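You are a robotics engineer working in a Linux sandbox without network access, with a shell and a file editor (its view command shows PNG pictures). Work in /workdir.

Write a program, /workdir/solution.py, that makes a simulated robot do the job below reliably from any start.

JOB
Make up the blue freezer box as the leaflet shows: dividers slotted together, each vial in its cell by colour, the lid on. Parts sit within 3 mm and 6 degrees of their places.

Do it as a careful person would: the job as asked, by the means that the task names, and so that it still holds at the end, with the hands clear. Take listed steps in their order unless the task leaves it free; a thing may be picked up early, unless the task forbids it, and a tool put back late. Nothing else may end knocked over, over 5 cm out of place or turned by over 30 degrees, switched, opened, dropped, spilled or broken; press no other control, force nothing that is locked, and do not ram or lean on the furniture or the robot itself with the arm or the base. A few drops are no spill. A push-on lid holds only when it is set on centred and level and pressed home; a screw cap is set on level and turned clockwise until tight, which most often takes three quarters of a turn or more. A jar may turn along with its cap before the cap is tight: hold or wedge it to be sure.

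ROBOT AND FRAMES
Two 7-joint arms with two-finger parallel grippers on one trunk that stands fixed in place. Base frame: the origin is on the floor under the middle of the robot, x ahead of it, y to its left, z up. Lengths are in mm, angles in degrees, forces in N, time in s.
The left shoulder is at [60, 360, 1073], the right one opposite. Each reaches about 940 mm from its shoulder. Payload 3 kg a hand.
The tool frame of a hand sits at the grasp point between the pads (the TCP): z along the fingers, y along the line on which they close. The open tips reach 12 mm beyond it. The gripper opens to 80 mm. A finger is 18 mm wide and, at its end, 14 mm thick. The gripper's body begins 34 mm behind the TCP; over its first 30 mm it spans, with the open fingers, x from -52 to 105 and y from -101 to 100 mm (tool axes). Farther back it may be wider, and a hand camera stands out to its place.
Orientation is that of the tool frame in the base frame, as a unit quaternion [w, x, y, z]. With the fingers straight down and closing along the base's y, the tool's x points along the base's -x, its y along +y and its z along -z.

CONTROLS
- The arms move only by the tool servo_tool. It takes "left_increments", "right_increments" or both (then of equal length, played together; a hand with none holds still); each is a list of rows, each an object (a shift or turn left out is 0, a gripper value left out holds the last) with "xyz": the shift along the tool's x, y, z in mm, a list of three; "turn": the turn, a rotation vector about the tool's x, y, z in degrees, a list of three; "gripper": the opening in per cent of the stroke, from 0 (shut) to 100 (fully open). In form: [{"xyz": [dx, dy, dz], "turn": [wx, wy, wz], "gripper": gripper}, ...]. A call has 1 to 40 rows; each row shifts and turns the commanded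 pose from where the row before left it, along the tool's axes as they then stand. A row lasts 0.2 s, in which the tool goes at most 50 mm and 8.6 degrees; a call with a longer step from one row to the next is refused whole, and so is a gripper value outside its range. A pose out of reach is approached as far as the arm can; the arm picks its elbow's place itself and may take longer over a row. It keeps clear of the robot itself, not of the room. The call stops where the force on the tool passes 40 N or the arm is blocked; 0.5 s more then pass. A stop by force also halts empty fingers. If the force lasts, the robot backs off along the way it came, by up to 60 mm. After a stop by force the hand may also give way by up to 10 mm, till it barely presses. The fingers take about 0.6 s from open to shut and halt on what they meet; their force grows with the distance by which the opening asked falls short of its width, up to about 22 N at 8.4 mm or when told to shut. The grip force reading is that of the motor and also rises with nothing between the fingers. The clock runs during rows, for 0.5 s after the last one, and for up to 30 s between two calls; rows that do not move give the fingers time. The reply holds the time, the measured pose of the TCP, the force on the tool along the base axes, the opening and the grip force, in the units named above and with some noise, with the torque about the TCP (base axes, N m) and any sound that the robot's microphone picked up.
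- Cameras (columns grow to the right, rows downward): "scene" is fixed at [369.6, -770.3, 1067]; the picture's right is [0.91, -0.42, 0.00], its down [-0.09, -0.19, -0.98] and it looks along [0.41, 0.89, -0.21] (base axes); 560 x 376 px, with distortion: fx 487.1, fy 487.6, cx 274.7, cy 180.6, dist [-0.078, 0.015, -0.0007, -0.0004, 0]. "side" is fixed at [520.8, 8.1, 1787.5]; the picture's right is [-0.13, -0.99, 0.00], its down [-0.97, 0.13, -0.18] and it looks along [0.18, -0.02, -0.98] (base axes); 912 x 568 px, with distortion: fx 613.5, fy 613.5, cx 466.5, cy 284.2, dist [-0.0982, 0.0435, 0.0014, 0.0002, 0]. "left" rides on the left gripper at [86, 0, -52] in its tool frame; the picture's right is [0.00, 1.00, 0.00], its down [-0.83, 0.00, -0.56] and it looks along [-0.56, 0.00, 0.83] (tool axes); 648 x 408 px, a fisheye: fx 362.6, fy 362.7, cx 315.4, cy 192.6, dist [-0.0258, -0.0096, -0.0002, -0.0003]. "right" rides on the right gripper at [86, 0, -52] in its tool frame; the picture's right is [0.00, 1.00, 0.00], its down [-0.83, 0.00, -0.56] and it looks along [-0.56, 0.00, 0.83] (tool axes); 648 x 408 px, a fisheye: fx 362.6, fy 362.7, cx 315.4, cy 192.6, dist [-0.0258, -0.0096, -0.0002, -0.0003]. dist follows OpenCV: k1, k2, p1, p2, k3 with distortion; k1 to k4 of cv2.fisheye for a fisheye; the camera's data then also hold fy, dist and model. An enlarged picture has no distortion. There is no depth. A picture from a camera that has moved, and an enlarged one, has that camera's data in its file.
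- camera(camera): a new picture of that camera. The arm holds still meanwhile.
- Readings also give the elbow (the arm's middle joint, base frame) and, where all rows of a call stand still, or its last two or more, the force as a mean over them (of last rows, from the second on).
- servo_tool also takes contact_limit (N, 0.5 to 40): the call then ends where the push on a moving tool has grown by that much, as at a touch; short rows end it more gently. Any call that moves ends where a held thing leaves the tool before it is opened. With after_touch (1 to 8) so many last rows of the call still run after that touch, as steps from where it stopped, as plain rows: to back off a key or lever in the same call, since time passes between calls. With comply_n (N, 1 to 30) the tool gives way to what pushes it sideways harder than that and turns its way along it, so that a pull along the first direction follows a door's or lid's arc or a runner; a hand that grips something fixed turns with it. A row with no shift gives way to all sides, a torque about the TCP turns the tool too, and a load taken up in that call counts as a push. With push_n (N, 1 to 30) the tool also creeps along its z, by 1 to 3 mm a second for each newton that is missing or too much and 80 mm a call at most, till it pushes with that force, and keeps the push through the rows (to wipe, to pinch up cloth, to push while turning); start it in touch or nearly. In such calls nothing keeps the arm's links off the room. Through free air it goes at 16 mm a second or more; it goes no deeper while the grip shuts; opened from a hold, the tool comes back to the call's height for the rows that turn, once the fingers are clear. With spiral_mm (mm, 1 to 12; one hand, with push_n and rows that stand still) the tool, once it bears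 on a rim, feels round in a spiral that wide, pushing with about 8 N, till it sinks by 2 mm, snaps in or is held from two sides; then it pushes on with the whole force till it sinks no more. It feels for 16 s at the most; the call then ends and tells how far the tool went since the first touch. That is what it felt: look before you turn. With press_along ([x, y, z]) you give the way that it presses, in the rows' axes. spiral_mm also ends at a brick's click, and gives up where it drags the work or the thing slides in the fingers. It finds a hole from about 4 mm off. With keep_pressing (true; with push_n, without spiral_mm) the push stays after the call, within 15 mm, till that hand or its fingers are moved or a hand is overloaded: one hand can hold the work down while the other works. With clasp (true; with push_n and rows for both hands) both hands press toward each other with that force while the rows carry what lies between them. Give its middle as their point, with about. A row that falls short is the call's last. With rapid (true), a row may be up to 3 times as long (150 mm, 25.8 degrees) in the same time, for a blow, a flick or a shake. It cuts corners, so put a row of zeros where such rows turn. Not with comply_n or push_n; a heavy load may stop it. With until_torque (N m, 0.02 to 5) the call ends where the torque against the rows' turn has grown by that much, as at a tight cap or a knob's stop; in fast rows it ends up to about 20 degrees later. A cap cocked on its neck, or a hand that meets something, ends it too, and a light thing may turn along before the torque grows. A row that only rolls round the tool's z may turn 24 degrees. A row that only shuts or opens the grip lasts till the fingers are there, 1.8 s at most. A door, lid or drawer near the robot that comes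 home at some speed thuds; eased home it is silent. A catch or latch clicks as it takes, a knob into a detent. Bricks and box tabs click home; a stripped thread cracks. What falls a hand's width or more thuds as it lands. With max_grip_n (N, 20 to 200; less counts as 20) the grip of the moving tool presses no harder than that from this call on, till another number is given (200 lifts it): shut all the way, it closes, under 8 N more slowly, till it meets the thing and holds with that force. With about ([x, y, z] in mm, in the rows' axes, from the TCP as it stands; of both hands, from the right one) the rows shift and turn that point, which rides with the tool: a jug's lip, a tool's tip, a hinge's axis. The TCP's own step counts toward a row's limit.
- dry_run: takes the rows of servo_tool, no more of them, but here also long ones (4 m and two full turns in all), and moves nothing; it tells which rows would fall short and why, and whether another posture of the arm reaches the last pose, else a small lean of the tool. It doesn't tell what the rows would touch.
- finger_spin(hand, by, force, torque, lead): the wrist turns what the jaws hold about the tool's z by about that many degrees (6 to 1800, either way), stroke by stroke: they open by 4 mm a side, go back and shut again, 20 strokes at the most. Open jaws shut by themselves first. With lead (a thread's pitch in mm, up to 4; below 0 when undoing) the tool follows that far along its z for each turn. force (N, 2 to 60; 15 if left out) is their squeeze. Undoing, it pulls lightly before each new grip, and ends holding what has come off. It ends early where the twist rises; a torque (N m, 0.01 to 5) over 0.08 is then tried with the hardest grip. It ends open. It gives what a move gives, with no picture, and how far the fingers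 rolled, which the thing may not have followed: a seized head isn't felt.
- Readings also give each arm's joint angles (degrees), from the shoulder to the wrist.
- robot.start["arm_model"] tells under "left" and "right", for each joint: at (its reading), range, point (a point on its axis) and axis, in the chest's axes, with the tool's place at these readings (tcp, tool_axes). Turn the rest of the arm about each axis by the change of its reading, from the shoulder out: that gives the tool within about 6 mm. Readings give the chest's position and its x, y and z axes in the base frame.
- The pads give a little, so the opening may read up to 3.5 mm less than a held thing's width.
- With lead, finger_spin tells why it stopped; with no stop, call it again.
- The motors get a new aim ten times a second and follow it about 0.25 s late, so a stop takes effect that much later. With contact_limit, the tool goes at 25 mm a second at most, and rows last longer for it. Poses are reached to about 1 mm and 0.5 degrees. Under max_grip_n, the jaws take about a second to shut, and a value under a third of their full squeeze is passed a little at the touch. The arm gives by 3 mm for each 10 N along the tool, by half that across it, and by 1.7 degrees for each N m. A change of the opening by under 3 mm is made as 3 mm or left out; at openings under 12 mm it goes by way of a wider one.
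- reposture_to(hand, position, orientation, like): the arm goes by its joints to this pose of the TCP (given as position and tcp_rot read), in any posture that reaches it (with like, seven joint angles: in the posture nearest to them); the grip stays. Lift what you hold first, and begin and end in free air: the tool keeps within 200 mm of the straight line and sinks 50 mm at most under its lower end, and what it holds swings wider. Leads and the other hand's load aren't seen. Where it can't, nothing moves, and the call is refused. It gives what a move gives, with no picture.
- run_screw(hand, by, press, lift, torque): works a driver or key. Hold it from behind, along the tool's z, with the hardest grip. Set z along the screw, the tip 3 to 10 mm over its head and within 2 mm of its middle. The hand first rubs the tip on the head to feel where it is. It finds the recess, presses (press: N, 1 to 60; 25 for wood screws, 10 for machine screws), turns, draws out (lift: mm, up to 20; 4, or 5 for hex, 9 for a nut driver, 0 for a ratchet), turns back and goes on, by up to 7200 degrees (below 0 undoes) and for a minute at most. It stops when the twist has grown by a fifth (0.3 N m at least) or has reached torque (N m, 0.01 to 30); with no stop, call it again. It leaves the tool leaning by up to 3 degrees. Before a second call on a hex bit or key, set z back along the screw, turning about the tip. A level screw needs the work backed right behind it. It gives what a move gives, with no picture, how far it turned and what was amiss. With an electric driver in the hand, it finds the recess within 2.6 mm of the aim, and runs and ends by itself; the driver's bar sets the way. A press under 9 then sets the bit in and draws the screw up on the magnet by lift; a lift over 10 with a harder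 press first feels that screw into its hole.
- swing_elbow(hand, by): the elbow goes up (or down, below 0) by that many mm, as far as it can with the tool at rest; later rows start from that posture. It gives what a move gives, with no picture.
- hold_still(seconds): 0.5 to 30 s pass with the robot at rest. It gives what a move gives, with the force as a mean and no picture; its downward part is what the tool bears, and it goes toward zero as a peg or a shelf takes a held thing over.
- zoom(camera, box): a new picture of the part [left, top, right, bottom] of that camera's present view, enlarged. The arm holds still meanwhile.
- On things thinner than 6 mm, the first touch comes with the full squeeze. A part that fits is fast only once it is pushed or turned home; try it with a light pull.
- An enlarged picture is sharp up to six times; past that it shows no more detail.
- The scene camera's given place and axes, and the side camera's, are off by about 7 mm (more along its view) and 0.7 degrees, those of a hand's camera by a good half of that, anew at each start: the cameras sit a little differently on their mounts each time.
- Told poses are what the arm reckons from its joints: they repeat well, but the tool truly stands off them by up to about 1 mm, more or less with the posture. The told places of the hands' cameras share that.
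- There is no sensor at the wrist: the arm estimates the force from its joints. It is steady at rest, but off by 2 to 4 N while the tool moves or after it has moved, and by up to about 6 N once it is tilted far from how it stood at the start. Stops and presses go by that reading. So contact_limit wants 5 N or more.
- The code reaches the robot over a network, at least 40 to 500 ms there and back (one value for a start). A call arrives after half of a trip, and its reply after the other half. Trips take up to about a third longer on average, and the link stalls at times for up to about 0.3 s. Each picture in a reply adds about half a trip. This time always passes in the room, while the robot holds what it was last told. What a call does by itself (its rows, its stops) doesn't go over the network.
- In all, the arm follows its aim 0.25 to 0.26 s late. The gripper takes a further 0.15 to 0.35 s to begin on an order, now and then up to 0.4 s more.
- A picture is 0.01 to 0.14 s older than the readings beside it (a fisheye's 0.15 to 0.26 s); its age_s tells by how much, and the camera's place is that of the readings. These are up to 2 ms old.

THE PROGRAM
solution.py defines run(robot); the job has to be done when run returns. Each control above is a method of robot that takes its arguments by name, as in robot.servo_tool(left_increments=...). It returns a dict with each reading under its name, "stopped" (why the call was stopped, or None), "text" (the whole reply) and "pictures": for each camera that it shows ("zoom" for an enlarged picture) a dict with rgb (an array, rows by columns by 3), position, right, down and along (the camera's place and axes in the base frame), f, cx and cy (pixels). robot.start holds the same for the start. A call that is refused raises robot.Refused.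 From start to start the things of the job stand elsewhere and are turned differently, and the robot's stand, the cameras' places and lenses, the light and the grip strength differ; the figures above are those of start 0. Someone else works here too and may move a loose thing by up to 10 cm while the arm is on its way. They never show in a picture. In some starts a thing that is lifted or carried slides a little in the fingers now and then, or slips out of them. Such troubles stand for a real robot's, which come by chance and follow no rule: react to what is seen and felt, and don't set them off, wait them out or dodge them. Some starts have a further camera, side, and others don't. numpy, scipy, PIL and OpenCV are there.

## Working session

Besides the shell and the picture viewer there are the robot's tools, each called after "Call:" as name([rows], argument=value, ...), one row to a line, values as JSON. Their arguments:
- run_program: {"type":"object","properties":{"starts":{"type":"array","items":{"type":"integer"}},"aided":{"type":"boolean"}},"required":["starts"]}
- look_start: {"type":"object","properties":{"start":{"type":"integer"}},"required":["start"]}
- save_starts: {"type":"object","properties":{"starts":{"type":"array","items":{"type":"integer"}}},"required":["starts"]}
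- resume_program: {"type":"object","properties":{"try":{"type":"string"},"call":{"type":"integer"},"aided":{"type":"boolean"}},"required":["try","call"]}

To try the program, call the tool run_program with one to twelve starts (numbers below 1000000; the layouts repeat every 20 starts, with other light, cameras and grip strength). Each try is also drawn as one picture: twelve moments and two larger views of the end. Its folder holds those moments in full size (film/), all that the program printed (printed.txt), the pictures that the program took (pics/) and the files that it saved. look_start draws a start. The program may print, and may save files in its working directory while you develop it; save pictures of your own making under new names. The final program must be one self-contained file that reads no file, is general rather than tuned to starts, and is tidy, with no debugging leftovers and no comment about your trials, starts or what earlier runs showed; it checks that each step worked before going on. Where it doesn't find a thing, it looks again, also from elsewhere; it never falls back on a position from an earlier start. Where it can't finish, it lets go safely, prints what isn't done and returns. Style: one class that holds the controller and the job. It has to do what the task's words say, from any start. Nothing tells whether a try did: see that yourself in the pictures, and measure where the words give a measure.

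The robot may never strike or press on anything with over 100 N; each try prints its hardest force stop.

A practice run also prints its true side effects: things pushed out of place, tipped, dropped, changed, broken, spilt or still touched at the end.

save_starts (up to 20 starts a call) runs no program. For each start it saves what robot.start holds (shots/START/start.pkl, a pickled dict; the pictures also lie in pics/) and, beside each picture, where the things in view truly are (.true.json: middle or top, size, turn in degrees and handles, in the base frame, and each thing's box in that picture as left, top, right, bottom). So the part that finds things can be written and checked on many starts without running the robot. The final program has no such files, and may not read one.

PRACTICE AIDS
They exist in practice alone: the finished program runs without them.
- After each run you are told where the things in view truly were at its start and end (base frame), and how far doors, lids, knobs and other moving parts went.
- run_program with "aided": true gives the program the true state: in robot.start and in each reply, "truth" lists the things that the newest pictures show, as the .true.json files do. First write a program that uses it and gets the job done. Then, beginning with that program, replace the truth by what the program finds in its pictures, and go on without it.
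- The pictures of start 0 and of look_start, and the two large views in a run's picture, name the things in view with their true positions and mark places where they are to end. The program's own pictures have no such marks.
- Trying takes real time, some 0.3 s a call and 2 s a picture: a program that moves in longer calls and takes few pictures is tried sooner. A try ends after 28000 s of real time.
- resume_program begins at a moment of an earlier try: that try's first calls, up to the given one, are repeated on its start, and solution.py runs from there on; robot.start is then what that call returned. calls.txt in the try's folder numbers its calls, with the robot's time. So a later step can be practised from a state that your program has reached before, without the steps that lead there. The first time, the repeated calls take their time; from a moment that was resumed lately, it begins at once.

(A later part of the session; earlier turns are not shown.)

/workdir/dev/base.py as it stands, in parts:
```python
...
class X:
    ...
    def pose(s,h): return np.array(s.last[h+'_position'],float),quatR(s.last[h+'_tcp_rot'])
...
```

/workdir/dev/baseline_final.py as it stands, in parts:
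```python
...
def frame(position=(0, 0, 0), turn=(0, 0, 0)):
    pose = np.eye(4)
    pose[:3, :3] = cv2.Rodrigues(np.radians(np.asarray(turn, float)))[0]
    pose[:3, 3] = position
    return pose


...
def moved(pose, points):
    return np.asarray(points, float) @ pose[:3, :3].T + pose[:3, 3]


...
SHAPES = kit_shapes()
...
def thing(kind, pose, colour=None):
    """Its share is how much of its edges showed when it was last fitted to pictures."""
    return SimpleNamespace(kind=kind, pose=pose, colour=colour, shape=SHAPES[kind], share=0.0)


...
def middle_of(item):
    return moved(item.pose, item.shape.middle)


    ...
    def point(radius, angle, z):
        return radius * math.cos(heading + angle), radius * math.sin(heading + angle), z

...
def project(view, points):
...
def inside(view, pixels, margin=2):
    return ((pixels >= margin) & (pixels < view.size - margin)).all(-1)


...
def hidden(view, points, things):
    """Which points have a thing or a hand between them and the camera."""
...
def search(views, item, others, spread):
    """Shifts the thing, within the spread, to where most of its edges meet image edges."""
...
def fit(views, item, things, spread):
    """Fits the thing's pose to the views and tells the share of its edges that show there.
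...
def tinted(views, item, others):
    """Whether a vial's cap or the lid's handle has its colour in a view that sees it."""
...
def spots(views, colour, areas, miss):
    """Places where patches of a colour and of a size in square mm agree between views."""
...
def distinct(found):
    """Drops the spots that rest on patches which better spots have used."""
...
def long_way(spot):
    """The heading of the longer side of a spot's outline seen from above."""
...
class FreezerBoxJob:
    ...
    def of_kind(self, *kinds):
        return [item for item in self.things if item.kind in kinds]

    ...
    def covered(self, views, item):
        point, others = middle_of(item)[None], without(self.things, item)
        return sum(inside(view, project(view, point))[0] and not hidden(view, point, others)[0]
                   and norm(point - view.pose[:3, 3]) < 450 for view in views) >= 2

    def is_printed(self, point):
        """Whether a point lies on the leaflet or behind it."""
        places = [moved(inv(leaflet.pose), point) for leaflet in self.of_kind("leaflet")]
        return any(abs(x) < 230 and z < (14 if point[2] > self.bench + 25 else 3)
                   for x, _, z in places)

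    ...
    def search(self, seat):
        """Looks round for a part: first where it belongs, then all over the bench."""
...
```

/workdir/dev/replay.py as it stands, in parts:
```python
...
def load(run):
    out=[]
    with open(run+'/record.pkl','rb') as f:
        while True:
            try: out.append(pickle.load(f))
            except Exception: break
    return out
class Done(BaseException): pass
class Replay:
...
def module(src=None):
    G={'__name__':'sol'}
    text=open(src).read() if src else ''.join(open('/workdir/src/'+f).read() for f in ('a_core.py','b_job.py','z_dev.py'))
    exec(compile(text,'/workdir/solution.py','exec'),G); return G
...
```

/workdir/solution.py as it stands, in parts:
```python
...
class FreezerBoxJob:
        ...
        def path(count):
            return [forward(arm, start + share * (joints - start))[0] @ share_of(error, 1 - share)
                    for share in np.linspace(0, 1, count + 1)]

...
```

Call:
run_program(starts=[203,208,210,130,150,170,123,143], aided=true)

```text
start 203: the program ran to its end; ended at 897 s after 593 calls; force stops 0; side effects: none; picture: runs/027_start203/film.png
truly, at the start (base frame, mm): long divider middle [815.0, 204.0, 770.0], turned -74.0 degrees; long divider middle [852.0, 214.0, 770.0], turned -74.0 degrees; short divider middle [724.0, 225.0, 770.0], turned -74.0 degrees; short divider middle [748.0, 138.0, 770.0], turned -74.0 degrees; short divider middle [762.0, 236.0, 770.0], turned -74.0 degrees; short divider middle [787.0, 149.0, 770.0], turned -74.0 degrees; red vial middle [732.0, -220.0, 781.0], turned -90.0 degrees; yellow vial middle [732.0, -260.0, 781.0], turned -90.0 degrees; purple vial middle [732.0, -300.0, 781.0], turned -90.0 degrees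; green vial middle [689.0, -350.0, 771.0], turned 121.0 degrees; purple vial middle [730.0, -180.0, 771.0], turned -129.0 degrees; red vial middle [770.0, -280.0, 781.0], turned -90.0 degrees; yellow vial middle [752.0, -374.0, 771.0], turned 96.0 degrees; box lid middle [850.0, -280.0, 783.0], turned -90.0 degrees; vial board middle [798.0, -280.0, 755.0], turned -90.0 degrees; divider board middle [784.0, 195.0, 751.0], turned -74.0 degrees
truly, at the end (base frame, mm): long divider middle [830.0, -49.0, 782.0], turned -90.0 degrees; long divider middle [807.0, -49.0, 782.0], turned -90.0 degrees; short divider middle [818.0, -60.0, 782.0], turned 0.0 degrees; short divider middle [818.0, -38.0, 782.0], turned 0.0 degrees; short divider middle [818.0, -82.0, 782.0], turned 0.0 degrees; short divider middle [818.0, -15.0, 782.0], turned 0.0 degrees; red vial middle [796.0, -71.0, 793.0], turned -99.0 degrees; yellow vial middle [819.0, -94.0, 793.0], turned -119.0 degrees; purple vial middle [842.0, -71.0, 793.0], turned -125.0 degrees; green vial middle [818.0, -49.0, 793.0], turned 125.0 degrees; purple vial middle [797.0, -27.0, 793.0], turned 169.0 degrees; red vial middle [840.0, -27.0, 793.0], turned -62.0 degrees; yellow vial middle [819.0, -4.0, 793.0], turned 84.0 degrees; box lid middle [818.0, -50.0, 811.0], turned -90.0 degrees
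The freezer box is made up.
real 1215 cpu 70 sim 896.8

start 208: the program ran to its end; ended at 769 s after 521 calls; force stops 0; side effects: none; picture: runs/027_start208/film.png
truly, at the start (base frame, mm): long divider middle [750.0, 200.0, 770.0], turned -72.0 degrees; long divider middle [786.0, 212.0, 770.0], turned -72.0 degrees; short divider middle [658.0, 218.0, 770.0], turned -72.0 degrees; short divider middle [685.0, 132.0, 770.0], turned -72.0 degrees; short divider middle [696.0, 230.0, 770.0], turned -72.0 degrees; short divider middle [723.0, 144.0, 770.0], turned -72.0 degrees; red vial middle [682.0, -220.0, 781.0], turned -90.0 degrees; yellow vial middle [682.0, -260.0, 781.0], turned -90.0 degrees; purple vial middle [682.0, -300.0, 781.0], turned -90.0 degrees; green vial middle [682.0, -340.0, 781.0], turned -90.0 degrees; purple vial middle [681.0, -180.0, 771.0], turned -127.0 degrees; red vial middle [720.0, -280.0, 781.0], turned -90.0 degrees; yellow vial middle [720.0, -320.0, 781.0], turned -90.0 degrees; box lid middle [800.0, -280.0, 783.0], turned -90.0 degrees; divider board middle [719.0, 190.0, 751.0], turned -72.0 degrees; vial board middle [748.0, -280.0, 755.0], turned -90.0 degrees
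truly, at the end (base frame, mm): long divider middle [780.0, -50.0, 782.0], turned -90.0 degrees; long divider middle [757.0, -50.0, 782.0], turned -90.0 degrees; short divider middle [769.0, -60.0, 782.0], turned 0.0 degrees; short divider middle [769.0, -38.0, 782.0], turned 0.0 degrees; short divider middle [769.0, -83.0, 782.0], turned 0.0 degrees; short divider middle [769.0, -16.0, 782.0], turned 0.0 degrees; red vial middle [791.0, -27.0, 793.0], turned -103.0 degrees; yellow vial middle [769.0, -5.0, 793.0], turned -157.0 degrees; purple vial middle [746.0, -27.0, 793.0], turned -101.0 degrees; green vial middle [768.0, -50.0, 793.0], turned -135.0 degrees; purple vial middle [791.0, -71.0, 793.0], turned -129.0 degrees; red vial middle [746.0, -71.0, 793.0], turned -96.0 degrees; yellow vial middle [768.0, -94.0, 793.0], turned -17.0 degrees; box lid middle [769.0, -49.0, 811.0], turned -90.0 degrees
The freezer box is made up.
real 1060 cpu 50 sim 768.7

start 210: the program ran to its end; ended at 731 s after 559 calls; force stops 0; side effects: none; picture: runs/027_start210/film.png
truly, at the start (base frame, mm): long divider middle [824.0, 404.0, 770.0], turned -84.0 degrees; long divider middle [861.0, 407.0, 770.0], turned -84.0 degrees; short divider middle [738.0, 441.0, 770.0], turned -84.0 degrees; short divider middle [746.0, 351.0, 770.0], turned -84.0 degrees; short divider middle [777.0, 444.0, 770.0], turned -84.0 degrees; short divider middle [786.0, 355.0, 770.0], turned -84.0 degrees; red vial middle [739.0, -6.0, 781.0], turned -79.0 degrees; yellow vial middle [747.0, -46.0, 781.0], turned -79.0 degrees; purple vial middle [755.0, -85.0, 781.0], turned -79.0 degrees; green vial middle [763.0, -124.0, 781.0], turned -79.0 degrees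; purple vial middle [780.0, -19.0, 781.0], turned -79.0 degrees; red vial middle [788.0, -58.0, 781.0], turned -79.0 degrees; yellow vial middle [794.0, -152.0, 771.0], turned 170.0 degrees; box lid middle [867.0, -42.0, 783.0], turned -79.0 degrees; vial board middle [816.0, -53.0, 755.0], turned -79.0 degrees; divider board middle [792.0, 401.0, 751.0], turned -84.0 degrees
truly, at the end (base frame, mm): long divider middle [830.0, 151.0, 782.0], turned -90.0 degrees; long divider middle [807.0, 151.0, 782.0], turned -90.0 degrees; short divider middle [818.0, 117.0, 782.0], turned 180.0 degrees; short divider middle [818.0, 140.0, 782.0], turned 0.0 degrees; short divider middle [818.0, 185.0, 782.0], turned 180.0 degrees; short divider middle [818.0, 162.0, 782.0], turned 0.0 degrees; red vial middle [840.0, 174.0, 793.0], turned -62.0 degrees; yellow vial middle [820.0, 195.0, 793.0], turned -61.0 degrees; purple vial middle [796.0, 174.0, 793.0], turned -32.0 degrees; green vial middle [818.0, 150.0, 793.0], turned -41.0 degrees; purple vial middle [841.0, 129.0, 793.0], turned -59.0 degrees; red vial middle [796.0, 128.0, 793.0], turned -137.0 degrees; yellow vial middle [817.0, 106.0, 793.0], turned -175.0 degrees; box lid middle [819.0, 152.0, 811.0], turned -90.0 degrees
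The freezer box is made up.
real 1049 cpu 53 sim 730.9

start 130: the program ran to its end; ended at 717 s after 562 calls; force stops 0; side effects: none; picture: runs/027_start130/film.png
truly, at the start (base frame, mm): long divider middle [824.0, 404.0, 770.0], turned -84.0 degrees; long divider middle [861.0, 407.0, 770.0], turned -84.0 degrees; short divider middle [738.0, 441.0, 770.0], turned -84.0 degrees; short divider middle [746.0, 351.0, 770.0], turned -84.0 degrees; short divider middle [777.0, 444.0, 770.0], turned -84.0 degrees; short divider middle [786.0, 355.0, 770.0], turned -84.0 degrees; red vial middle [739.0, -6.0, 781.0], turned -79.0 degrees; yellow vial middle [747.0, -46.0, 781.0], turned -79.0 degrees; purple vial middle [755.0, -85.0, 781.0], turned -79.0 degrees; green vial middle [763.0, -124.0, 781.0], turned -79.0 degrees; purple vial middle [780.0, -19.0, 781.0], turned -79.0 degrees; red vial middle [788.0, -58.0, 781.0], turned -79.0 degrees; yellow vial middle [794.0, -152.0, 771.0], turned 170.0 degrees; box lid middle [867.0, -42.0, 783.0], turned -79.0 degrees; vial board middle [816.0, -53.0, 755.0], turned -79.0 degrees; divider board middle [792.0, 401.0, 751.0], turned -84.0 degrees
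truly, at the end (base frame, mm): long divider middle [830.0, 150.0, 782.0], turned -90.0 degrees; long divider middle [807.0, 150.0, 782.0], turned -90.0 degrees; short divider middle [818.0, 116.0, 782.0], turned 180.0 degrees; short divider middle [818.0, 161.0, 782.0], turned 0.0 degrees; short divider middle [818.0, 183.0, 782.0], turned 180.0 degrees; short divider middle [818.0, 139.0, 782.0], turned 0.0 degrees; red vial middle [842.0, 172.0, 793.0], turned -65.0 degrees; yellow vial middle [820.0, 194.0, 793.0], turned -53.0 degrees; purple vial middle [841.0, 128.0, 793.0], turned -39.0 degrees; green vial middle [819.0, 149.0, 793.0], turned -47.0 degrees; purple vial middle [796.0, 172.0, 793.0], turned -40.0 degrees; red vial middle [797.0, 127.0, 793.0], turned -53.0 degrees; yellow vial middle [819.0, 106.0, 793.0], turned -175.0 degrees; box lid middle [819.0, 150.0, 811.0], turned -90.0 degrees
The freezer box is made up.
real 1043 cpu 52 sim 717.2

start 150: the program ran to its end; ended at 724 s after 569 calls; force stops 0; side effects: none; picture: runs/027_start150/film.png
truly, at the start (base frame, mm): long divider middle [824.0, 403.0, 770.0], turned -84.0 degrees; long divider middle [862.0, 407.0, 770.0], turned -84.0 degrees; short divider middle [738.0, 440.0, 770.0], turned -84.0 degrees; short divider middle [746.0, 351.0, 770.0], turned -84.0 degrees; short divider middle [778.0, 444.0, 770.0], turned -84.0 degrees; short divider middle [786.0, 354.0, 770.0], turned -84.0 degrees; red vial middle [739.0, -7.0, 781.0], turned -79.0 degrees; yellow vial middle [747.0, -46.0, 781.0], turned -79.0 degrees; purple vial middle [755.0, -85.0, 781.0], turned -79.0 degrees; green vial middle [763.0, -125.0, 781.0], turned -79.0 degrees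; purple vial middle [780.0, -19.0, 781.0], turned -79.0 degrees; red vial middle [788.0, -58.0, 781.0], turned -79.0 degrees; yellow vial middle [793.0, -152.0, 771.0], turned 170.0 degrees; box lid middle [867.0, -43.0, 783.0], turned -79.0 degrees; vial board middle [816.0, -53.0, 755.0], turned -79.0 degrees; divider board middle [792.0, 400.0, 751.0], turned -84.0 degrees
truly, at the end (base frame, mm): long divider middle [829.0, 149.0, 782.0], turned -90.0 degrees; long divider middle [807.0, 149.0, 782.0], turned -90.0 degrees; short divider middle [818.0, 116.0, 782.0], turned 180.0 degrees; short divider middle [819.0, 138.0, 782.0], turned 0.0 degrees; short divider middle [818.0, 183.0, 782.0], turned 180.0 degrees; short divider middle [818.0, 160.0, 782.0], turned 0.0 degrees; red vial middle [841.0, 171.0, 793.0], turned -66.0 degrees; yellow vial middle [819.0, 194.0, 793.0], turned -52.0 degrees; purple vial middle [796.0, 172.0, 793.0], turned -60.0 degrees; green vial middle [819.0, 149.0, 793.0], turned -45.0 degrees; purple vial middle [842.0, 127.0, 793.0], turned -20.0 degrees; red vial middle [797.0, 127.0, 793.0], turned -43.0 degrees; yellow vial middle [818.0, 105.0, 793.0], turned -179.0 degrees; box lid middle [819.0, 149.0, 811.0], turned -90.0 degrees
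The freezer box is made up.
real 996 cpu 53 sim 723.9

start 170: the program ran to its end; ended at 854 s after 550 calls; force stops 0; side effects: none; picture: runs/027_start170/film.png
truly, at the start (base frame, mm): long divider middle [824.0, 404.0, 770.0], turned -84.0 degrees; long divider middle [861.0, 407.0, 770.0], turned -84.0 degrees; short divider middle [738.0, 441.0, 770.0], turned -84.0 degrees; short divider middle [746.0, 351.0, 770.0], turned -84.0 degrees; short divider middle [777.0, 444.0, 770.0], turned -84.0 degrees; short divider middle [786.0, 355.0, 770.0], turned -84.0 degrees; red vial middle [739.0, -6.0, 781.0], turned -79.0 degrees; yellow vial middle [747.0, -46.0, 781.0], turned -79.0 degrees; purple vial middle [755.0, -85.0, 781.0], turned -79.0 degrees; green vial middle [763.0, -124.0, 781.0], turned -79.0 degrees; purple vial middle [780.0, -19.0, 781.0], turned -79.0 degrees; red vial middle [788.0, -58.0, 781.0], turned -79.0 degrees; yellow vial middle [794.0, -152.0, 771.0], turned 170.0 degrees; box lid middle [867.0, -42.0, 783.0], turned -79.0 degrees; vial board middle [816.0, -53.0, 755.0], turned -79.0 degrees
truly, at the end (base frame, mm): long divider middle [830.0, 151.0, 782.0], turned -90.0 degrees; long divider middle [807.0, 151.0, 782.0], turned -90.0 degrees; short divider middle [818.0, 117.0, 782.0], turned 180.0 degrees; short divider middle [818.0, 162.0, 782.0], turned 0.0 degrees; short divider middle [819.0, 185.0, 782.0], turned -180.0 degrees; short divider middle [818.0, 140.0, 782.0], turned 0.0 degrees; red vial middle [842.0, 173.0, 793.0], turned -64.0 degrees; yellow vial middle [820.0, 196.0, 793.0], turned -57.0 degrees; purple vial middle [797.0, 173.0, 793.0], turned -35.0 degrees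; green vial middle [819.0, 151.0, 793.0], turned -34.0 degrees; purple vial middle [843.0, 129.0, 793.0], turned -22.0 degrees; red vial middle [797.0, 128.0, 793.0], turned -137.0 degrees; yellow vial middle [818.0, 106.0, 793.0], turned -178.0 degrees; box lid middle [819.0, 152.0, 811.0], turned -90.0 degrees
The freezer box is made up.
real 1146 cpu 53 sim 853.5

start 123: the program ran to its end; ended at 777 s after 574 calls; force stops 0; side effects: none; picture: runs/027_start123/film.png
truly, at the start (base frame, mm): long divider middle [815.0, 204.0, 770.0], turned -74.0 degrees; long divider middle [852.0, 214.0, 770.0], turned -74.0 degrees; short divider middle [724.0, 225.0, 770.0], turned -74.0 degrees; short divider middle [748.0, 138.0, 770.0], turned -74.0 degrees; short divider middle [762.0, 236.0, 770.0], turned -74.0 degrees; short divider middle [787.0, 149.0, 770.0], turned -74.0 degrees; red vial middle [732.0, -220.0, 781.0], turned -90.0 degrees; yellow vial middle [732.0, -260.0, 781.0], turned -90.0 degrees; purple vial middle [732.0, -300.0, 781.0], turned -90.0 degrees; green vial middle [689.0, -350.0, 771.0], turned 121.0 degrees; purple vial middle [730.0, -180.0, 771.0], turned -129.0 degrees; red vial middle [770.0, -280.0, 781.0], turned -90.0 degrees; yellow vial middle [752.0, -374.0, 771.0], turned 96.0 degrees; box lid middle [850.0, -280.0, 783.0], turned -90.0 degrees; divider board middle [784.0, 195.0, 751.0], turned -74.0 degrees; vial board middle [798.0, -280.0, 755.0], turned -90.0 degrees
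truly, at the end (base frame, mm): long divider middle [830.0, -49.0, 782.0], turned -90.0 degrees; long divider middle [807.0, -49.0, 782.0], turned -90.0 degrees; short divider middle [818.0, -60.0, 782.0], turned 0.0 degrees; short divider middle [818.0, -38.0, 782.0], turned 0.0 degrees; short divider middle [819.0, -83.0, 782.0], turned 0.0 degrees; short divider middle [818.0, -16.0, 782.0], turned 0.0 degrees; red vial middle [796.0, -71.0, 793.0], turned -98.0 degrees; yellow vial middle [819.0, -95.0, 793.0], turned -123.0 degrees; purple vial middle [841.0, -72.0, 793.0], turned -121.0 degrees; green vial middle [818.0, -50.0, 793.0], turned 117.0 degrees; purple vial middle [796.0, -27.0, 793.0], turned 169.0 degrees; red vial middle [841.0, -27.0, 793.0], turned -71.0 degrees; yellow vial middle [819.0, -4.0, 793.0], turned 87.0 degrees; box lid middle [850.0, -281.0, 783.0], turned -90.0 degrees
Giving up: no way to bring a lid to its seat.
Not in place: lid.
real 1100 cpu 75 sim 777.3

start 143: the program ran to its end; ended at 820 s after 592 calls; force stops 0; side effects: none; picture: runs/027_start143/film.png
truly, at the start (base frame, mm): long divider middle [815.0, 204.0, 770.0], turned -74.0 degrees; long divider middle [852.0, 214.0, 770.0], turned -74.0 degrees; short divider middle [724.0, 225.0, 770.0], turned -74.0 degrees; short divider middle [748.0, 138.0, 770.0], turned -74.0 degrees; short divider middle [762.0, 236.0, 770.0], turned -74.0 degrees; short divider middle [787.0, 149.0, 770.0], turned -74.0 degrees; red vial middle [732.0, -220.0, 781.0], turned -90.0 degrees; yellow vial middle [732.0, -260.0, 781.0], turned -90.0 degrees; purple vial middle [732.0, -300.0, 781.0], turned -90.0 degrees; green vial middle [689.0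, -350.0, 771.0], turned 121.0 degrees; purple vial middle [730.0, -180.0, 771.0], turned -129.0 degrees; red vial middle [770.0, -280.0, 781.0], turned -90.0 degrees; yellow vial middle [752.0, -374.0, 771.0], turned 96.0 degrees; box lid middle [850.0, -280.0, 783.0], turned -90.0 degrees; vial board middle [798.0, -280.0, 755.0], turned -90.0 degrees; divider board middle [784.0, 195.0, 751.0], turned -74.0 degrees
truly, at the end (base frame, mm): long divider middle [829.0, -51.0, 782.0], turned -90.0 degrees; long divider middle [807.0, -51.0, 782.0], turned -90.0 degrees; short divider middle [818.0, -61.0, 782.0], turned 0.0 degrees; short divider middle [818.0, -39.0, 782.0], turned 0.0 degrees; short divider middle [818.0, -84.0, 782.0], turned 0.0 degrees; short divider middle [818.0, -17.0, 782.0], turned 0.0 degrees; red vial middle [796.0, -72.0, 793.0], turned -101.0 degrees; yellow vial middle [819.0, -95.0, 793.0], turned -118.0 degrees; purple vial middle [841.0, -73.0, 793.0], turned -117.0 degrees; green vial middle [818.0, -50.0, 793.0], turned 125.0 degrees; purple vial middle [796.0, -28.0, 793.0], turned 168.0 degrees; red vial middle [840.0, -28.0, 793.0], turned -71.0 degrees; yellow vial middle [819.0, -6.0, 793.0], turned 76.0 degrees; box lid middle [819.0, -51.0, 811.0], turned -90.0 degrees
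The freezer box is made up.
real 1140 cpu 68 sim 819.6
```

```bash
cd /workdir && grep " lid " runs/027_start123/log.txt | cut -c1-200; echo; grep " lid " runs/027_start143/log.txt | cut -c1-200; echo; grep " lid " runs/027_start203/log.txt | cut -c1-200|head -5; cat dev/t42.py | head -40; grep -n "def module" -A14 dev/replay.py
```

```text
   [61] fit find_lid blue lid n=4 q=0.19 at [675.71 116.77 828.03] yaw 58.2 lean 0.0 d [-0.77 -2.75 -1.02] [0.01 0.01 3.99]
   [61] fit find_lid blue lid n=4 q=0.49 at [929.36 -24.82 799.03] yaw -88.6 lean 0.1 d [-0.35 -2.45 -1.89] [ -0.11   0.02 -18.33]
   [73] fit take_stock blue lid n=4 q=0.42 at [929.54 -20.34 799.32] yaw -87.8 lean 1.4 d [-5.92  0.39  0.27] [-0.1  -1.41  0.83]
   [73] UNKNOWN box lid at (850.0, -280.0, 783.0) tilt 0 off 277
Giving up: no way to bring a lid to its seat.

   [73] fit find_lid blue lid n=4 q=0.70 at [ 850.23 -280.19  748.96] yaw 89.7 lean 0.4 d [-0.16  0.59 -0.46] [-0.29 -0.25 -0.17]
   [564] fit pick blue lid n=1 q=0.62 at [ 851.   -280.11  749.35] yaw -89.7 lean 0.6 d [0.1  0.58 0.39] [0.19 0.18 0.55]
   [574] fit measure_load blue lid n=2 q=0.53 at [815.46 -49.08 845.97] yaw -89.9 lean 1.1 d [-1.67 -0.6   1.78] [-0.74 -0.62 -0.25]
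   [578] fit measure_load blue lid n=2 q=0.59 at [816.26 -51.3  800.55] yaw -89.9 lean 0.7 d [ 0.81  0.48 -0.92] [-0.42 -0.19 -0.02]
   [590] fit set_in blue lid n=2 q=0.64 at [818.94 -51.54 778.58] yaw -90.1 lean 0.1 d [0.98 0.92 0.21] [ 0.05  0.05 -0.17]

   [73] fit find_lid blue lid n=4 q=0.73 at [ 849.97 -279.65  749.25] yaw 90.5 lean 0.2 d [-0.3   0.77 -0.22] [-0.09 -0.21  0.52]
   [564] fit pick blue lid n=1 q=0.68 at [ 850.86 -279.42  749.68] yaw -89.8 lean 0.5 d [0.   0.74 0.42] [ 0.16  0.22 -0.24]
   [574] fit measure_load blue lid n=2 q=0.58 at [816.68 -49.08 845.21] yaw -90.0 lean 0.6 d [ 0.07 -0.85  1.19] [-0.75 -0.03 -0.29]
   [578] fit measure_load blue lid n=2 q=0.53 at [818.21 -49.55 800.93] yaw -89.7 lean 0.3 d [ 0.63  0.41 -0.27] [0.13 0.08 0.3 ]
   [590] fit set_in blue lid n=2 q=0.61 at [817.93 -49.16 778.05] yaw -90.0 lean 0.1 d [ 0.8  -0.03 -0.19] [-0.04 -0.06 -0.04]
"""planner stress test: a random flat divider. usage: t42.py seed0 seed1"""
from plan_all import *
def scenario(seed):
    rng=np.random.default_rng(seed); s=int(rng.integers(20)); job=world(s)
    while not job.of_kind('divider board') or len(job.of_kind(*DIVIDERS))<6: s=int(rng.integers(20)); job=world(s)
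    k=int(rng.integers(6))
    for seat in SEATS[:k]: job.loose(seat)[0].pose=job.box.pose@seat.pose
    seat=SEATS[k]; L=job.loose(seat); v=L[0]
    for o,st in zip(L[1:],[x for x in SEATS[k+1:] if x.kind==seat.kind]): o.pose=job.box.pose@st.pose
    start=v.pose[:2,3].copy()
    for _ in range(999):
        c=start+rng.uniform(0,1)*(job.box.pose[:2,3]-start)+rng.normal(0,60,2)
        if c[0]<BOX[s][0]-185: continue
        h=rng.uniform(-180,180); ok=False
        for z in (741.3,751.3,763.3):
            p=frame((*c,z),(0,0,h))@frame(turn=(rng.choice([90,-90]),0,0))@frame((0,0,-20))
            P=moved(p,surface_points(v.shape.solids*(1,0,1),8))
            if clearance(P,job.obstacles(v),-1e9,8)>1 and (z<745 or clearance(np.array([(*c,z-3)]),job.obstacles(v),-1e9,20)<(0 if z<755 else 14)): ok=True; break
        if ok: break
    v.pose=p
    return s,job,v,seat,h
if __name__=='__main__':
  for seed in range(int(sys.argv[1]),int(sys.argv[2])):
    s,job,v,seat,h=scenario(seed); t=time.time(); goal=job.box.pose@seat.pose; res='NONE'
    for m in (G['MARGIN'],G['TIGHT_MARGIN']):
        job.margin=m; p=job.plan_fetch([v],goal); job.margin=G['MARGIN']
        if p:
            res=desc(p)+(' TIGHT' if m<0 else ''); hand,pose,width=p.hand,p.grasp.pose,p.grasp.width
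            for n in range(3):
                if job.best_pose(hand,v,[goal],pose,width,18): res+=' OK'; break
                mt=job.plan_meeting(hand,v,pose,width,goal)
                if not mt: res+=' NOMEET'; break
                c=(mt.tools[hand]@inv(pose))[:3,3]; res+=f' meet({BOX[s][0]-c[0]:.0f},{c[2]-740:.0f})'
                hand,pose,width=G['OTHER'][hand],mt.pose,mt.grasp.width
            break
    print(seed,s,BOX[s],v.kind[0],moved(v.pose,(0,0,20)).round()-(*BOX[s],740),round(h),res,f'{time.time()-t:.0f}s',flush=True)
30:def module(src=None):
31-    G={'__name__':'sol'}
32-    text=open(src).read() if src else ''.join(open('/workdir/src/'+f).read() for f in ('a_core.py','b_job.py','z_dev.py'))
33-    exec(compile(text,'/workdir/solution.py','exec'),G); return G
34-def overlay(G,view,it,things,z=2,crop=True,text=''):
35-    im=(255*(view.rgb/255.)**0.7).astype(np.uint8)[...,::-1].copy()
36-    m=G['match'](view,it,[o for o in things if o is not it],2)
37-    P=G['project'](view,G['moved'](it.pose,it.shape.corners))
38-    lo=np.maximum(P.min(0)-30,0).astype(int); hi=np.minimum(P.max(0)+30,view.size).astype(int)
39-    if not crop or (hi-lo).min()<20: lo=np.zeros(2,int); hi=view.size
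40-    z=480/(hi-lo).max()
41-    im=cv2.resize(im[lo[1]:hi[1],lo[0]:hi[0]],None,fx=z,fy=z,interpolation=cv2.INTER_CUBIC)
42-    if m is not None:
43-        e=G['moved'](it.pose,m.edges); a=(G['project'](view,e[:,0]*.75+e[:,1]*.25)-lo+.5)*z-.5; b=(G['project'](view,e[:,0]*.25+e[:,1]*.75)-lo+.5)*z-.5
44-        for i in range(len(a)):
```

```bash
cd /workdir && grep -H "fit find_lid" runs/02[0-9]_start*/log.txt runs/01[5-9]_start*/log.txt | sed 's/runs\///; s/\/log.txt//' | python3 -c "
import sys,re
good=[];bad=[]
for l in sys.stdin:
    m=re.search(r'^(\S+):\s+\[(\d+)\].*n=(\d) q=([\d.]+) at \[(.*?)\] yaw (\S+) lean (\S+)',l)
    p=list(map(float,m[5].split())); q=float(m[4])
    (good if min(abs(p[2]-z) for z in (740,750,778))<3.5 and q>0.45 else bad).append((q,m[1],m[2],[round(x) for x in p],m[7]))
good.sort(); bad.sort(reverse=True)
print(len(good),[g[0] for g in good[:25]])
for g in good[:5]: print(g)
print(len(bad))
for b in bad[:28]: print(b)
"
```

```text
109 [0.48, 0.55, 0.58, 0.59, 0.6, 0.62, 0.62, 0.63, 0.64, 0.64, 0.64, 0.65, 0.65, 0.65, 0.65, 0.65, 0.65, 0.66, 0.66, 0.67, 0.67, 0.67, 0.67, 0.67, 0.68]
(0.48, '024_start53', '61', [716, -248, 748], '0.2')
(0.55, '016_start40', '72', [807, -219, 751], '0.6')
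(0.58, '019_start86', '61', [712, -240, 750], '0.1')
(0.59, '025_start106', '61', [713, -242, 750], '0.2')
(0.6, '024_start56', '73', [662, -143, 750], '0.9')
62
(0.69, '015_start32', '64', [801, -79, 746], '0.3')
(0.65, '015_start31', '65', [813, -103, 745], '0.4')
(0.59, '027_start170', '61', [496, -49, 758], '0.2')
(0.49, '027_start123', '61', [929, -25, 799], '0.1')
(0.49, '016_start51', '60', [805, -92, 757], '0.3')
(0.47, '025_start110', '73', [1028, 183, 758], '0.3')
(0.47, '025_start100', '680', [789, -135, 761], '1.2')
(0.42, '025_start106', '771', [820, -2, 728], '0.2')
(0.42, '025_start106', '771', [673, -115, 765], '0.3')
(0.4, '025_start112', '61', [508, 125, 822], '0.3')
(0.39, '025_start112', '61', [855, 167, 787], '0.4')
(0.39, '025_start106', '721', [671, -117, 764], '0.0')
(0.39, '016_start54', '72', [890, -107, 808], '0.5')
(0.38, '025_start106', '747', [670, -117, 769], '0.6')
(0.38, '021_start39', '61', [816, 99, 774], '0.1')
(0.38, '021_start3', '73', [543, -447, 792], '0.4')
(0.38, '019_start3', '73', [542, -447, 792], '0.4')
(0.37, '025_start106', '808', [671, -117, 766], '0.0')
(0.37, '019_start65', '73', [787, -112, 805], '0.4')
(0.37, '019_start65', '61', [751, 92, 786], '0.1')
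(0.36, '021_start28', '73', [920, -273, 812], '0.2')
(0.35, '027_start170', '61', [606, 179, 807], '0.4')
(0.35, '018_start78', '73', [1011, -27, 788], '0.2')
(0.35, '018_start64', '61', [836, 96, 741], '0.1')
(0.35, '016_start44', '61', [762, 99, 794], '0.2')
(0.34, '019_start86', '61', [723, 117, 818], '0.4')
(0.34, '015_start21', '56', [704, 79, 791], '0.3')
(0.33, '024_start24', '61', [838, 112, 744], '0.3')
```

```bash
cd /workdir && grep -H -E "fit (pick|take_stock) blue lid" runs/02[0-9]_start*/log.txt runs/01[7-9]_start*/log.txt | sed 's/runs\///; s/\/log.txt//' | python3 -c "
import sys,re,numpy as np
L=[]
for l in sys.stdin:
    m=re.search(r'^(\S+):\s+\[(\d+)\] fit (\S+).*n=(\d) q=([\d.]+) at \[(.*?)\] yaw (\S+) lean (\S+) d \[(.*?)\] \[(.*?)\]',l)
    d=np.array(m[9].split(),float); t=np.array(m[10].split(),float)
    L.append((m[3],float(m[5]),m[1],m[2],np.array(m[6].split(),float).round(),d.round(1),t.round(1)))
P=[x for x in L if x[0]=='pick']
print(len(P),'pick q',np.percentile([x[1] for x in P],[0,5,25,50,100]))
for x in sorted(P,key=lambda x:x[1])[:6]: print(x)
print('largest d')
for x in sorted(P,key=lambda x:-np.abs(x[5]).max())[:6]: print(x)
S=[x for x in L if x[0]!='pick']
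print(len(S))
for x in sorted(S,key=lambda x:x[1])[:8]: print(x)
"; ls runs | wc -l; du -sh runs; df -h /workdir | tail -1
```

```text
78 pick q [0.43   0.5285 0.61   0.645  0.75  ]
('pick', 0.43, '025_start100', '686', array([ 791., -135.,  761.]), array([-0.1, -1.1, -0. ]), array([-0. , -0.3,  2. ]))
('pick', 0.5, '021_start30', '513', array([870., -43., 749.]), array([-0.3,  1.6,  0.3]), array([ 0.4, -0.2,  2.9]))
('pick', 0.51, '027_start130', '514', array([866., -43., 751.]), array([ 0.1, -1.8,  1. ]), array([-0.9, -0.6, -0.2]))
('pick', 0.52, '019_start63', '769', array([ 853., -279.,  749.]), array([-1.6,  0.1,  0.3]), array([ 0.4, -0.5, -0.1]))
('pick', 0.53, '017_start71', '533', array([ 812., -103.,  749.]), array([-0.5,  0.5,  0.4]), array([-0.9,  0.1,  1.1]))
('pick', 0.55, '018_start78', '546', array([ 860., -162.,  749.]), array([-0.3, -2.6, -0.2]), array([ 0.7, -0.2,  0.3]))
largest d
('pick', 0.7, '021_start30', '533', array([702., 103., 740.]), array([-2.6, -3.3, -0.1]), array([ 0.1,  0.4, -1.3]))
('pick', 0.62, '027_start170', '521', array([704., 103., 740.]), array([-2.2, -2.7,  0.1]), array([ 0.5, -0.5, -0.4]))
('pick', 0.55, '018_start78', '546', array([ 860., -162.,  749.]), array([-0.3, -2.6, -0.2]), array([ 0.7, -0.2,  0.3]))
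('pick', 0.56, '018_start90', '508', array([865., -44., 749.]), array([-0.6, -2.6,  0.4]), array([-0.6, -0.9,  2. ]))
('pick', 0.69, '018_start70', '645', array([710.,  99., 741.]), array([1.4, 2.5, 0.4]), array([ 0.1, -0.4,  0. ]))
('pick', 0.64, '027_start150', '520', array([865., -42., 749.]), array([-1.1, -2.3,  0.6]), array([-0.7,  0.2, -0.3]))
41
('take_stock', 0.42, '027_start123', '73', array([930., -20., 799.]), array([-5.9,  0.4,  0.3]), array([-0.1, -1.4,  0.8]))
('take_stock', 0.65, '018_start63', '759', array([ 849., -281.,  749.]), array([ 0.8, -1.6, -1.3]), array([ 0.5, -0.2,  0.7]))
('take_stock', 0.65, '019_start3', '560', array([ 850., -278.,  751.]), array([-2.2,  0.5,  0.2]), array([-0.7,  0.8, -0.8]))
('take_stock', 0.66, '017_start75', '119', array([ 700., -182.,  750.]), array([-1.6,  1.4,  0.9]), array([-0. ,  1. , -0.2]))
('take_stock', 0.67, '025_start101', '564', array([ 658., -162.,  750.]), array([-1.5,  0.3,  0.3]), array([ 0.4,  1. , -0.2]))
('take_stock', 0.67, '025_start102', '625', array([ 763., -149.,  750.]), array([ 0.6, -3.1, -0.4]), array([-1.1, -0.6, -0.2]))
('take_stock', 0.67, '018_start63', '699', array([ 852., -281.,  749.]), array([ 2. , -2.9,  0.6]), array([ 0. , -0.8, -0.4]))
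('take_stock', 0.67, '018_start63', '723', array([ 853., -279.,  749.]), array([ 1.8, -0.2,  0.1]), array([-0.6, -0.3,  0.3]))
146
9.6G	runs
/dev/vda        252G   12G   70G  15% /
```

```bash
cd /workdir && sed -n 1,30p dev/replay.py; sed -n 44,90p dev/replay.py; ls runs | sed 's/_.*//' | uniq -c | tr '\n' ' '
```

```text
"""python3 dev/replay.py RUN [first last [filter]] : replays a run's record through src/, drawing fits between those calls"""
import sys,pickle,glob,os,numpy as np,cv2
sys.path.insert(0,'/workdir/dev')
def load(run):
    out=[]
    with open(run+'/record.pkl','rb') as f:
        while True:
            try: out.append(pickle.load(f))
            except Exception: break
    return out
class Done(BaseException): pass
class Replay:
    replay=True
    class Refused(Exception): pass
    def __init__(s,run,last=10**9):
        s.rec=load(run); s.start=s.rec[0][2]; s.i=0; s.last=last; s.n=0
        for p in s.start['pictures'].values(): p['rgb']=cv2.imdecode(p['rgb'],1)
        s.pics=[f for f in sorted(glob.glob(run+'/pics/*.png'),key=lambda f:int(os.path.basename(f).split('_')[0])) if not os.path.basename(f).startswith('000')]
    def __getattr__(s,name):
        def call(**a):
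            s.i+=1
            if s.i>=len(s.rec) or s.n>=s.last: raise Done()
            n,b,r=s.rec[s.i]
            if n=='refused': raise s.Refused(r['text'])
            if n!=name: print('DIVERGED at',s.i,name,'recorded',n); raise Done()
            s.n+=1
            for p in r['pictures'].values(): p['rgb']=cv2.imread(s.pics.pop(0))[...,::-1].copy()
            return r
        return call
def module(src=None):
        for i in range(len(a)):
            ok=m.strength[i]>0.3 and abs(m.offset[i])<1
            cv2.line(im,tuple((a[i]*16).astype(int)),tuple((b[i]*16).astype(int)),(0,255,0) if ok else (255,0,255),1,cv2.LINE_AA,4)
    cv2.putText(im,text,(3,14),0,.45,(0,255,255),1,cv2.LINE_AA)
    return im
if __name__=='__main__':
    from mont import mont
    import re,io,contextlib
    run=glob.glob('/workdir/runs/'+sys.argv[1]+'*')[0]
    first,last=(int(sys.argv[2]),int(sys.argv[3])) if len(sys.argv)>3 else (0,10**9)
    pat=sys.argv[4] if len(sys.argv)>4 else '.'
    G=module(run+'/solution.py' if os.environ.get('OLD') else None); ims=[]
    def hook(views,item,things,q,caller):
        n=G['_LOG'].calls
        if first<=n<=last and re.search(pat,caller+' '+item.kind) and len(ims)<36:
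            for v in views: ims.append(overlay(G,v,item,things,crop=not os.environ.get('FULL'),text=f'{n} {caller} {item.kind} {q:.2f}'))
    G['_LOG'].hook=hook
    buf=io.StringIO()
    try:
        with contextlib.redirect_stdout(buf): G['run'](Replay(run,last))
    except Done: pass
    on=first==0
    for l in buf.getvalue().split('\n'):
        m=re.match(r'\s+\[(\d+)\]',l)
        if m: on=int(m.group(1))>=first
        if on and not os.environ.get('QUIET') or 'DIVERGED' in l: print(l)
    if ims:
        c=int(os.environ.get('COLS',4)); mont(ims[:c*8],c,'/tmp/m.png')
      1 002       1 003       1 004       1 005       1 006       1 007       1 008       1 009       1 010       1 011      12 012       1 013       4 014      12 015      12 016      12 017      12 018      12 019       1 020      12 021       1 022       1 023      12 024      12 025      12 026       8 027 
```

```bash
cd /workdir && cat > dev/dump_surveys.py <<'EOF'
"""dumps the views and known things at the two board surveys of each run"""
import sys,io,contextlib,os
from replay import *
from types import SimpleNamespace
os.makedirs('/workdir/ds',exist_ok=True)
for run in sys.argv[1:]:
    name=os.path.basename(run)
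    G=module(run+'/solution.py'); n=[0]
    R=Replay(run)
    truth={}
    for _,_,r in R.rec[:90]:
        for t in r.get('truth',[]): truth[(t['name'],tuple(t['centre']))]=t
    old=G['FreezerBoxJob'].take_stock
    def stock(job,views,place):
        slim=[SimpleNamespace(**{**vars(v),'tones':None,'rgb':cv2.imencode('.png',v.rgb)[1]}) for v in views]
        pickle.dump(dict(views=slim,truth=list(truth.values()),bench=job.bench,where=place,things=[(t.kind,t.pose,t.colour) for t in job.things]),open(f'/workdir/ds/{name}_{n[0]}.pkl','wb'))
        n[0]+=1
        if n[0]==2: raise Done()
        old(job,views,place)
    G['FreezerBoxJob'].take_stock=stock
    try:
        with contextlib.redirect_stdout(io.StringIO()): G['FreezerBoxJob'](G['_Recorder'](R)).run()
    except Done: pass
    print(name,n[0],flush=True)
EOF
cd dev; R=$(ls -d /workdir/runs/01[89]_* /workdir/runs/02[1457]_*); echo $R | wc -w; time (echo $R | OMP_NUM_THREADS=1 xargs -n 34 -P 2 python3 dump_surveys.py | awk '{printf "%s:%s ",$1,$2}'); ls /workdir/ds | wc -l; ls /workdir/dev
```

```text
68
018_start61:2 021_start48:2 018_start62:2 021_start63:2 018_start63:2 024_start23:2 018_start64:2 024_start24:2 018_start70:2 024_start3:2 018_start74:2 024_start38:2 018_start77:2 024_start52:2 018_start78:2 024_start53:2 018_start79:2 024_start55:2 018_start90:2 024_start56:2 018_start95:2 024_start57:2 018_start98:2 024_start59:2 019_start11:2 024_start63:2 019_start3:2 024_start80:2 019_start31:2 025_start100:2 019_start41:2 025_start101:2 019_start61:2 025_start102:2 025_start104:2 019_start63:2 025_start105:2 019_start65:2 025_start106:2 019_start77:2 025_start107:2 019_start81:2 025_start109:2 019_start83:2 019_start86:2 025_start110:2 019_start95:2 025_start112:2 021_start23:2 025_start115:2 021_start24:2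 025_start118:2 021_start28:2 027_start123:2 021_start3:2 027_start130:2 021_start30:2 027_start143:2 021_start33:2 027_start150:2 021_start36:2 027_start170:2 021_start38:2 027_start203:2 021_start39:2 027_start208:2 021_start43:2 027_start210:2 136
base.py
baseline_final.py
cal16.npy
col.py
ctx.sh
data
drop0.pkl
drop1.pkl
drop2.pkl
drop3.pkl
drop4.pkl
dump_surveys.py
dv.py
exp_drop.py
g1.py
g2.py
g3.py
g4.py
g5.py
inject.py
m1.png
m2.png
m3.png
mont.py
plan_all.py
probe.py
replay.py
state.py
summ.py
summ2.py
t1.py
t10.py
t11.py
t12.py
t13.py
t14.py
t15.py
t16.py
t17.py
t18.py
t19.py
t2.py
t20.py
t21.py
t22.py
t23.py
t24.py
t25.py
t26.py
t27.py
t28.py
t29.py
t3.py
t30.py
t31.py
t32.py
t33.py
t34.py
t35.py
t36.py
t37.py
t38.py
t39.py
t4.py
t40.py
t41.py
t42.py
t43.py
t44.py
t45.py
t46.py
t47.py
t48.py
t5.py
t6.py
t7.py
t8.py
t9.py
vis.py
real	6m8.159s
user	11m59.525s
sys	0m8.713s
```

```bash
cd /workdir/dev && cat > ds.py <<'EOF'
"""loads dumped take_stock moments"""
from replay import *
from types import SimpleNamespace
G=module(); globals().update({k:v for k,v in G.items() if not k.startswith('__') and k not in('run',)})
G['fit']=G['_fit']; fit=G['_fit']
def moment(f):
    d=pickle.load(open(f,'rb'))
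    for v in d['views']:
        v.rgb=cv2.imdecode(v.rgb,1); v.tones=cv2.GaussianBlur(np.sqrt(v.rgb.astype(np.float32)+8),(0,0),0.7)
    job=G['FreezerBoxJob'].__new__(G['FreezerBoxJob'])
    job.things=[G['thing'](*t) for t in d['things']]; job.bench=d['bench']; job.box=job.of_kind('box')[0]
    job.loads={}; job.misses=[]; job.doubts=[]
    return job,d['views'],d['where'],d['truth']
EOF
cat > t50.py <<'EOF'
from ds import *
import glob
for f in sorted(glob.glob('/workdir/ds/*.pkl'))[int(sys.argv[1])::2]:
    job,views,place,truth=moment(f)
    job.things=[t for t in job.things if t.kind!='lid']
    T=[t for t in truth if t['name']=='box lid']
    for spot in distinct(spots(views,'blue',(330,1200),5)):
        if 45<spot.point[2]-job.bench<150 and not job.is_printed(spot.point):
            it=thing('lid',frame(spot.point-SHAPES['lid'].middle,(0,0,long_way(spot))),'blue')
            q=fit(views,it,job.things,(6,4,4,1,1,10))
            off=norm(moved(it.pose,(0,0,33))-T[0]['centre']) if T else -1
            votes=[]
            for v in views:
                p=middle_of(it)[None]; px=project(v,p)
                if inside(v,px)[0] and not hidden(v,p,job.things)[0]: votes.append(int(tinted([v],it,job.things)))
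            dist=np.median([norm(middle_of(it)-v.pose[:3,3]) for v in views])
            print(os.path.basename(f)[:-4],f'q {q:.2f} off {off:.1f} n {len(spot.patches)} rank {spot.rank:.1f} votes',''.join(map(str,votes)) or '-','cov',int(job.covered(views,it)),f'z {it.pose[2,3]-job.bench:.0f} dist {dist:.0f}',flush=True)
EOF
time (for i in 0 1; do OMP_NUM_THREADS=1 python3 t50.py $i > /tmp/t50_$i.txt & done; wait); cat /tmp/t50_?.txt | awk '$5>15 && $3>0.3' | sort -k3 -r | head -24; echo TRUE; cat /tmp/t50_?.txt | awk '$5<=15' | sort -k3 | head -24; cat /tmp/t50_?.txt | awk '$5<=15' | sort -k5 -n -r| head -8;  cat /tmp/t50_?.txt | awk '$5<=15 && $1 ~ /_1$/ {print $7,$11}' | sort | uniq -c
```

```text
027_start170_0 q 0.59 off 371.2 n 2 rank 1.6 votes 1 cov 0 z 18 dist 579
027_start123_0 q 0.49 off 271.7 n 2 rank 2.0 votes 111 cov 1 z 59 dist 416
025_start110_1 q 0.47 off 277.4 n 3 rank 2.5 votes 111 cov 0 z 17 dist 546
025_start112_0 q 0.40 off 363.4 n 2 rank 1.6 votes 11 cov 0 z 81 dist 390
019_start3_1 q 0.38 off 352.5 n 2 rank 1.6 votes 111 cov 1 z 51 dist 326
021_start3_1 q 0.38 off 352.3 n 2 rank 1.5 votes 111 cov 1 z 51 dist 326
025_start112_0 q 0.38 off 255.4 n 2 rank 1.9 votes 111 cov 1 z 47 dist 416
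019_start65_0 q 0.38 off 222.3 n 3 rank 2.3 votes 111 cov 1 z 45 dist 429
021_start39_0 q 0.38 off 186.2 n 2 rank 1.8 votes 111 cov 1 z 34 dist 443
019_start65_1 q 0.37 off 103.7 n 2 rank 1.9 votes 011 cov 1 z 65 dist 352
021_start28_1 q 0.36 off 135.3 n 2 rank 1.4 votes 1111 cov 1 z 72 dist 373
027_start170_0 q 0.35 off 347.2 n 2 rank 2.0 votes 111 cov 1 z 67 dist 342
018_start64_0 q 0.35 off 258.8 n 2 rank 1.6 votes 11 cov 0 z 0 dist 503
018_start78_1 q 0.35 off 205.8 n 2 rank 1.5 votes 111 cov 1 z 47 dist 447
019_start86_0 q 0.34 off 357.8 n 2 rank 1.9 votes 1010 cov 1 z 77 dist 332
024_start24_0 q 0.33 off 272.9 n 2 rank 1.5 votes 11 cov 0 z 3 dist 493
025_start112_0 q 0.32 off 351.9 n 2 rank 1.6 votes 111 cov 1 z 61 dist 357
027_start170_1 q 0.32 off 272.4 n 2 rank 1.6 votes 001 cov 0 z 18 dist 520
021_start24_0 q 0.31 off 271.0 n 2 rank 1.5 votes 11 cov 0 z 1 dist 496
025_start104_0 q 0.31 off 232.5 n 2 rank 2.0 votes 111 cov 0 z 44 dist 450
TRUE
024_start53_0 q 0.48 off 6.3 n 2 rank 1.9 votes 11 cov 0 z 7 dist 636
019_start86_0 q 0.58 off 6.0 n 2 rank 1.9 votes 11 cov 0 z 10 dist 628
025_start106_0 q 0.59 off 7.0 n 2 rank 1.9 votes 11 cov 0 z 9 dist 629
024_start56_1 q 0.61 off 1.2 n 4 rank 3.9 votes 1111 cov 1 z 9 dist 346
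024_start53_1 q 0.62 off 1.0 n 4 rank 3.9 votes 1111 cov 1 z 9 dist 343
024_start52_1 q 0.62 off 1.3 n 4 rank 3.8 votes 1111 cov 1 z 8 dist 330
025_start105_1 q 0.64 off 0.9 n 4 rank 3.8 votes 1111 cov 1 z 9 dist 327
019_start63_1 q 0.64 off 1.2 n 4 rank 3.8 votes 1111 cov 1 z 9 dist 334
018_start63_1 q 0.65 off 1.2 n 4 rank 3.8 votes 1111 cov 1 z 9 dist 334
024_start63_1 q 0.65 off 1.5 n 4 rank 3.8 votes 1111 cov 1 z 8 dist 335
021_start63_1 q 0.65 off 1.6 n 4 rank 3.8 votes 1111 cov 1 z 8 dist 335
018_start78_1 q 0.65 off 1.7 n 4 rank 3.9 votes 1111 cov 1 z 8 dist 334
021_start36_1 q 0.66 off 0.8 n 4 rank 3.8 votes 1111 cov 1 z 10 dist 346
019_start83_1 q 0.66 off 1.3 n 4 rank 3.9 votes 1111 cov 1 z 8 dist 331
027_start123_1 q 0.66 off 2.3 n 4 rank 3.9 votes 1111 cov 1 z 8 dist 338
021_start39_0 q 0.66 off 2.8 n 2 rank 1.9 votes 11 cov 0 z 10 dist 567
018_start98_1 q 0.67 off 1.1 n 4 rank 3.9 votes 1111 cov 1 z 9 dist 349
021_start39_1 q 0.67 off 1.3 n 4 rank 3.8 votes 1111 cov 1 z 8 dist 351
021_start23_1 q 0.67 off 1.9 n 4 rank 3.9 votes 1111 cov 1 z 9 dist 337
021_start3_1 q 0.68 off 0.7 n 4 rank 3.9 votes 1111 cov 1 z 9 dist 331
025_start118_1 q 0.68 off 0.9 n 4 rank 3.9 votes 1111 cov 1 z 9 dist 338
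025_start101_1 q 0.68 off 1.1 n 4 rank 3.9 votes 1111 cov 1 z 9 dist 350
024_start24_1 q 0.68 off 1.3 n 4 rank 3.9 votes 1111 cov 1 z 9 dist 330
021_start24_1 q 0.68 off 1.4 n 4 rank 3.9 votes 1111 cov 1 z 9 dist 329
019_start81_0 q 0.73 off 9.2 n 2 rank 1.9 votes 11 cov 0 z 7 dist 605
021_start33_0 q 0.75 off 8.6 n 2 rank 1.9 votes 11 cov 0 z 7 dist 640
019_start41_0 q 0.74 off 7.2 n 2 rank 1.9 votes 11 cov 0 z 8 dist 600
025_start106_0 q 0.59 off 7.0 n 2 rank 1.9 votes 11 cov 0 z 9 dist 629
024_start53_0 q 0.48 off 6.3 n 2 rank 1.9 votes 11 cov 0 z 7 dist 636
019_start86_0 q 0.58 off 6.0 n 2 rank 1.9 votes 11 cov 0 z 10 dist 628
025_start101_0 q 0.69 off 5.8 n 2 rank 1.9 votes 11 cov 0 z 8 dist 601
018_start74_0 q 0.69 off 4.7 n 2 rank 2.0 votes 11 cov 0 z 9 dist 602
     68 4 1111
real	0m30.013s
user	0m44.434s
sys	0m0.963s
```

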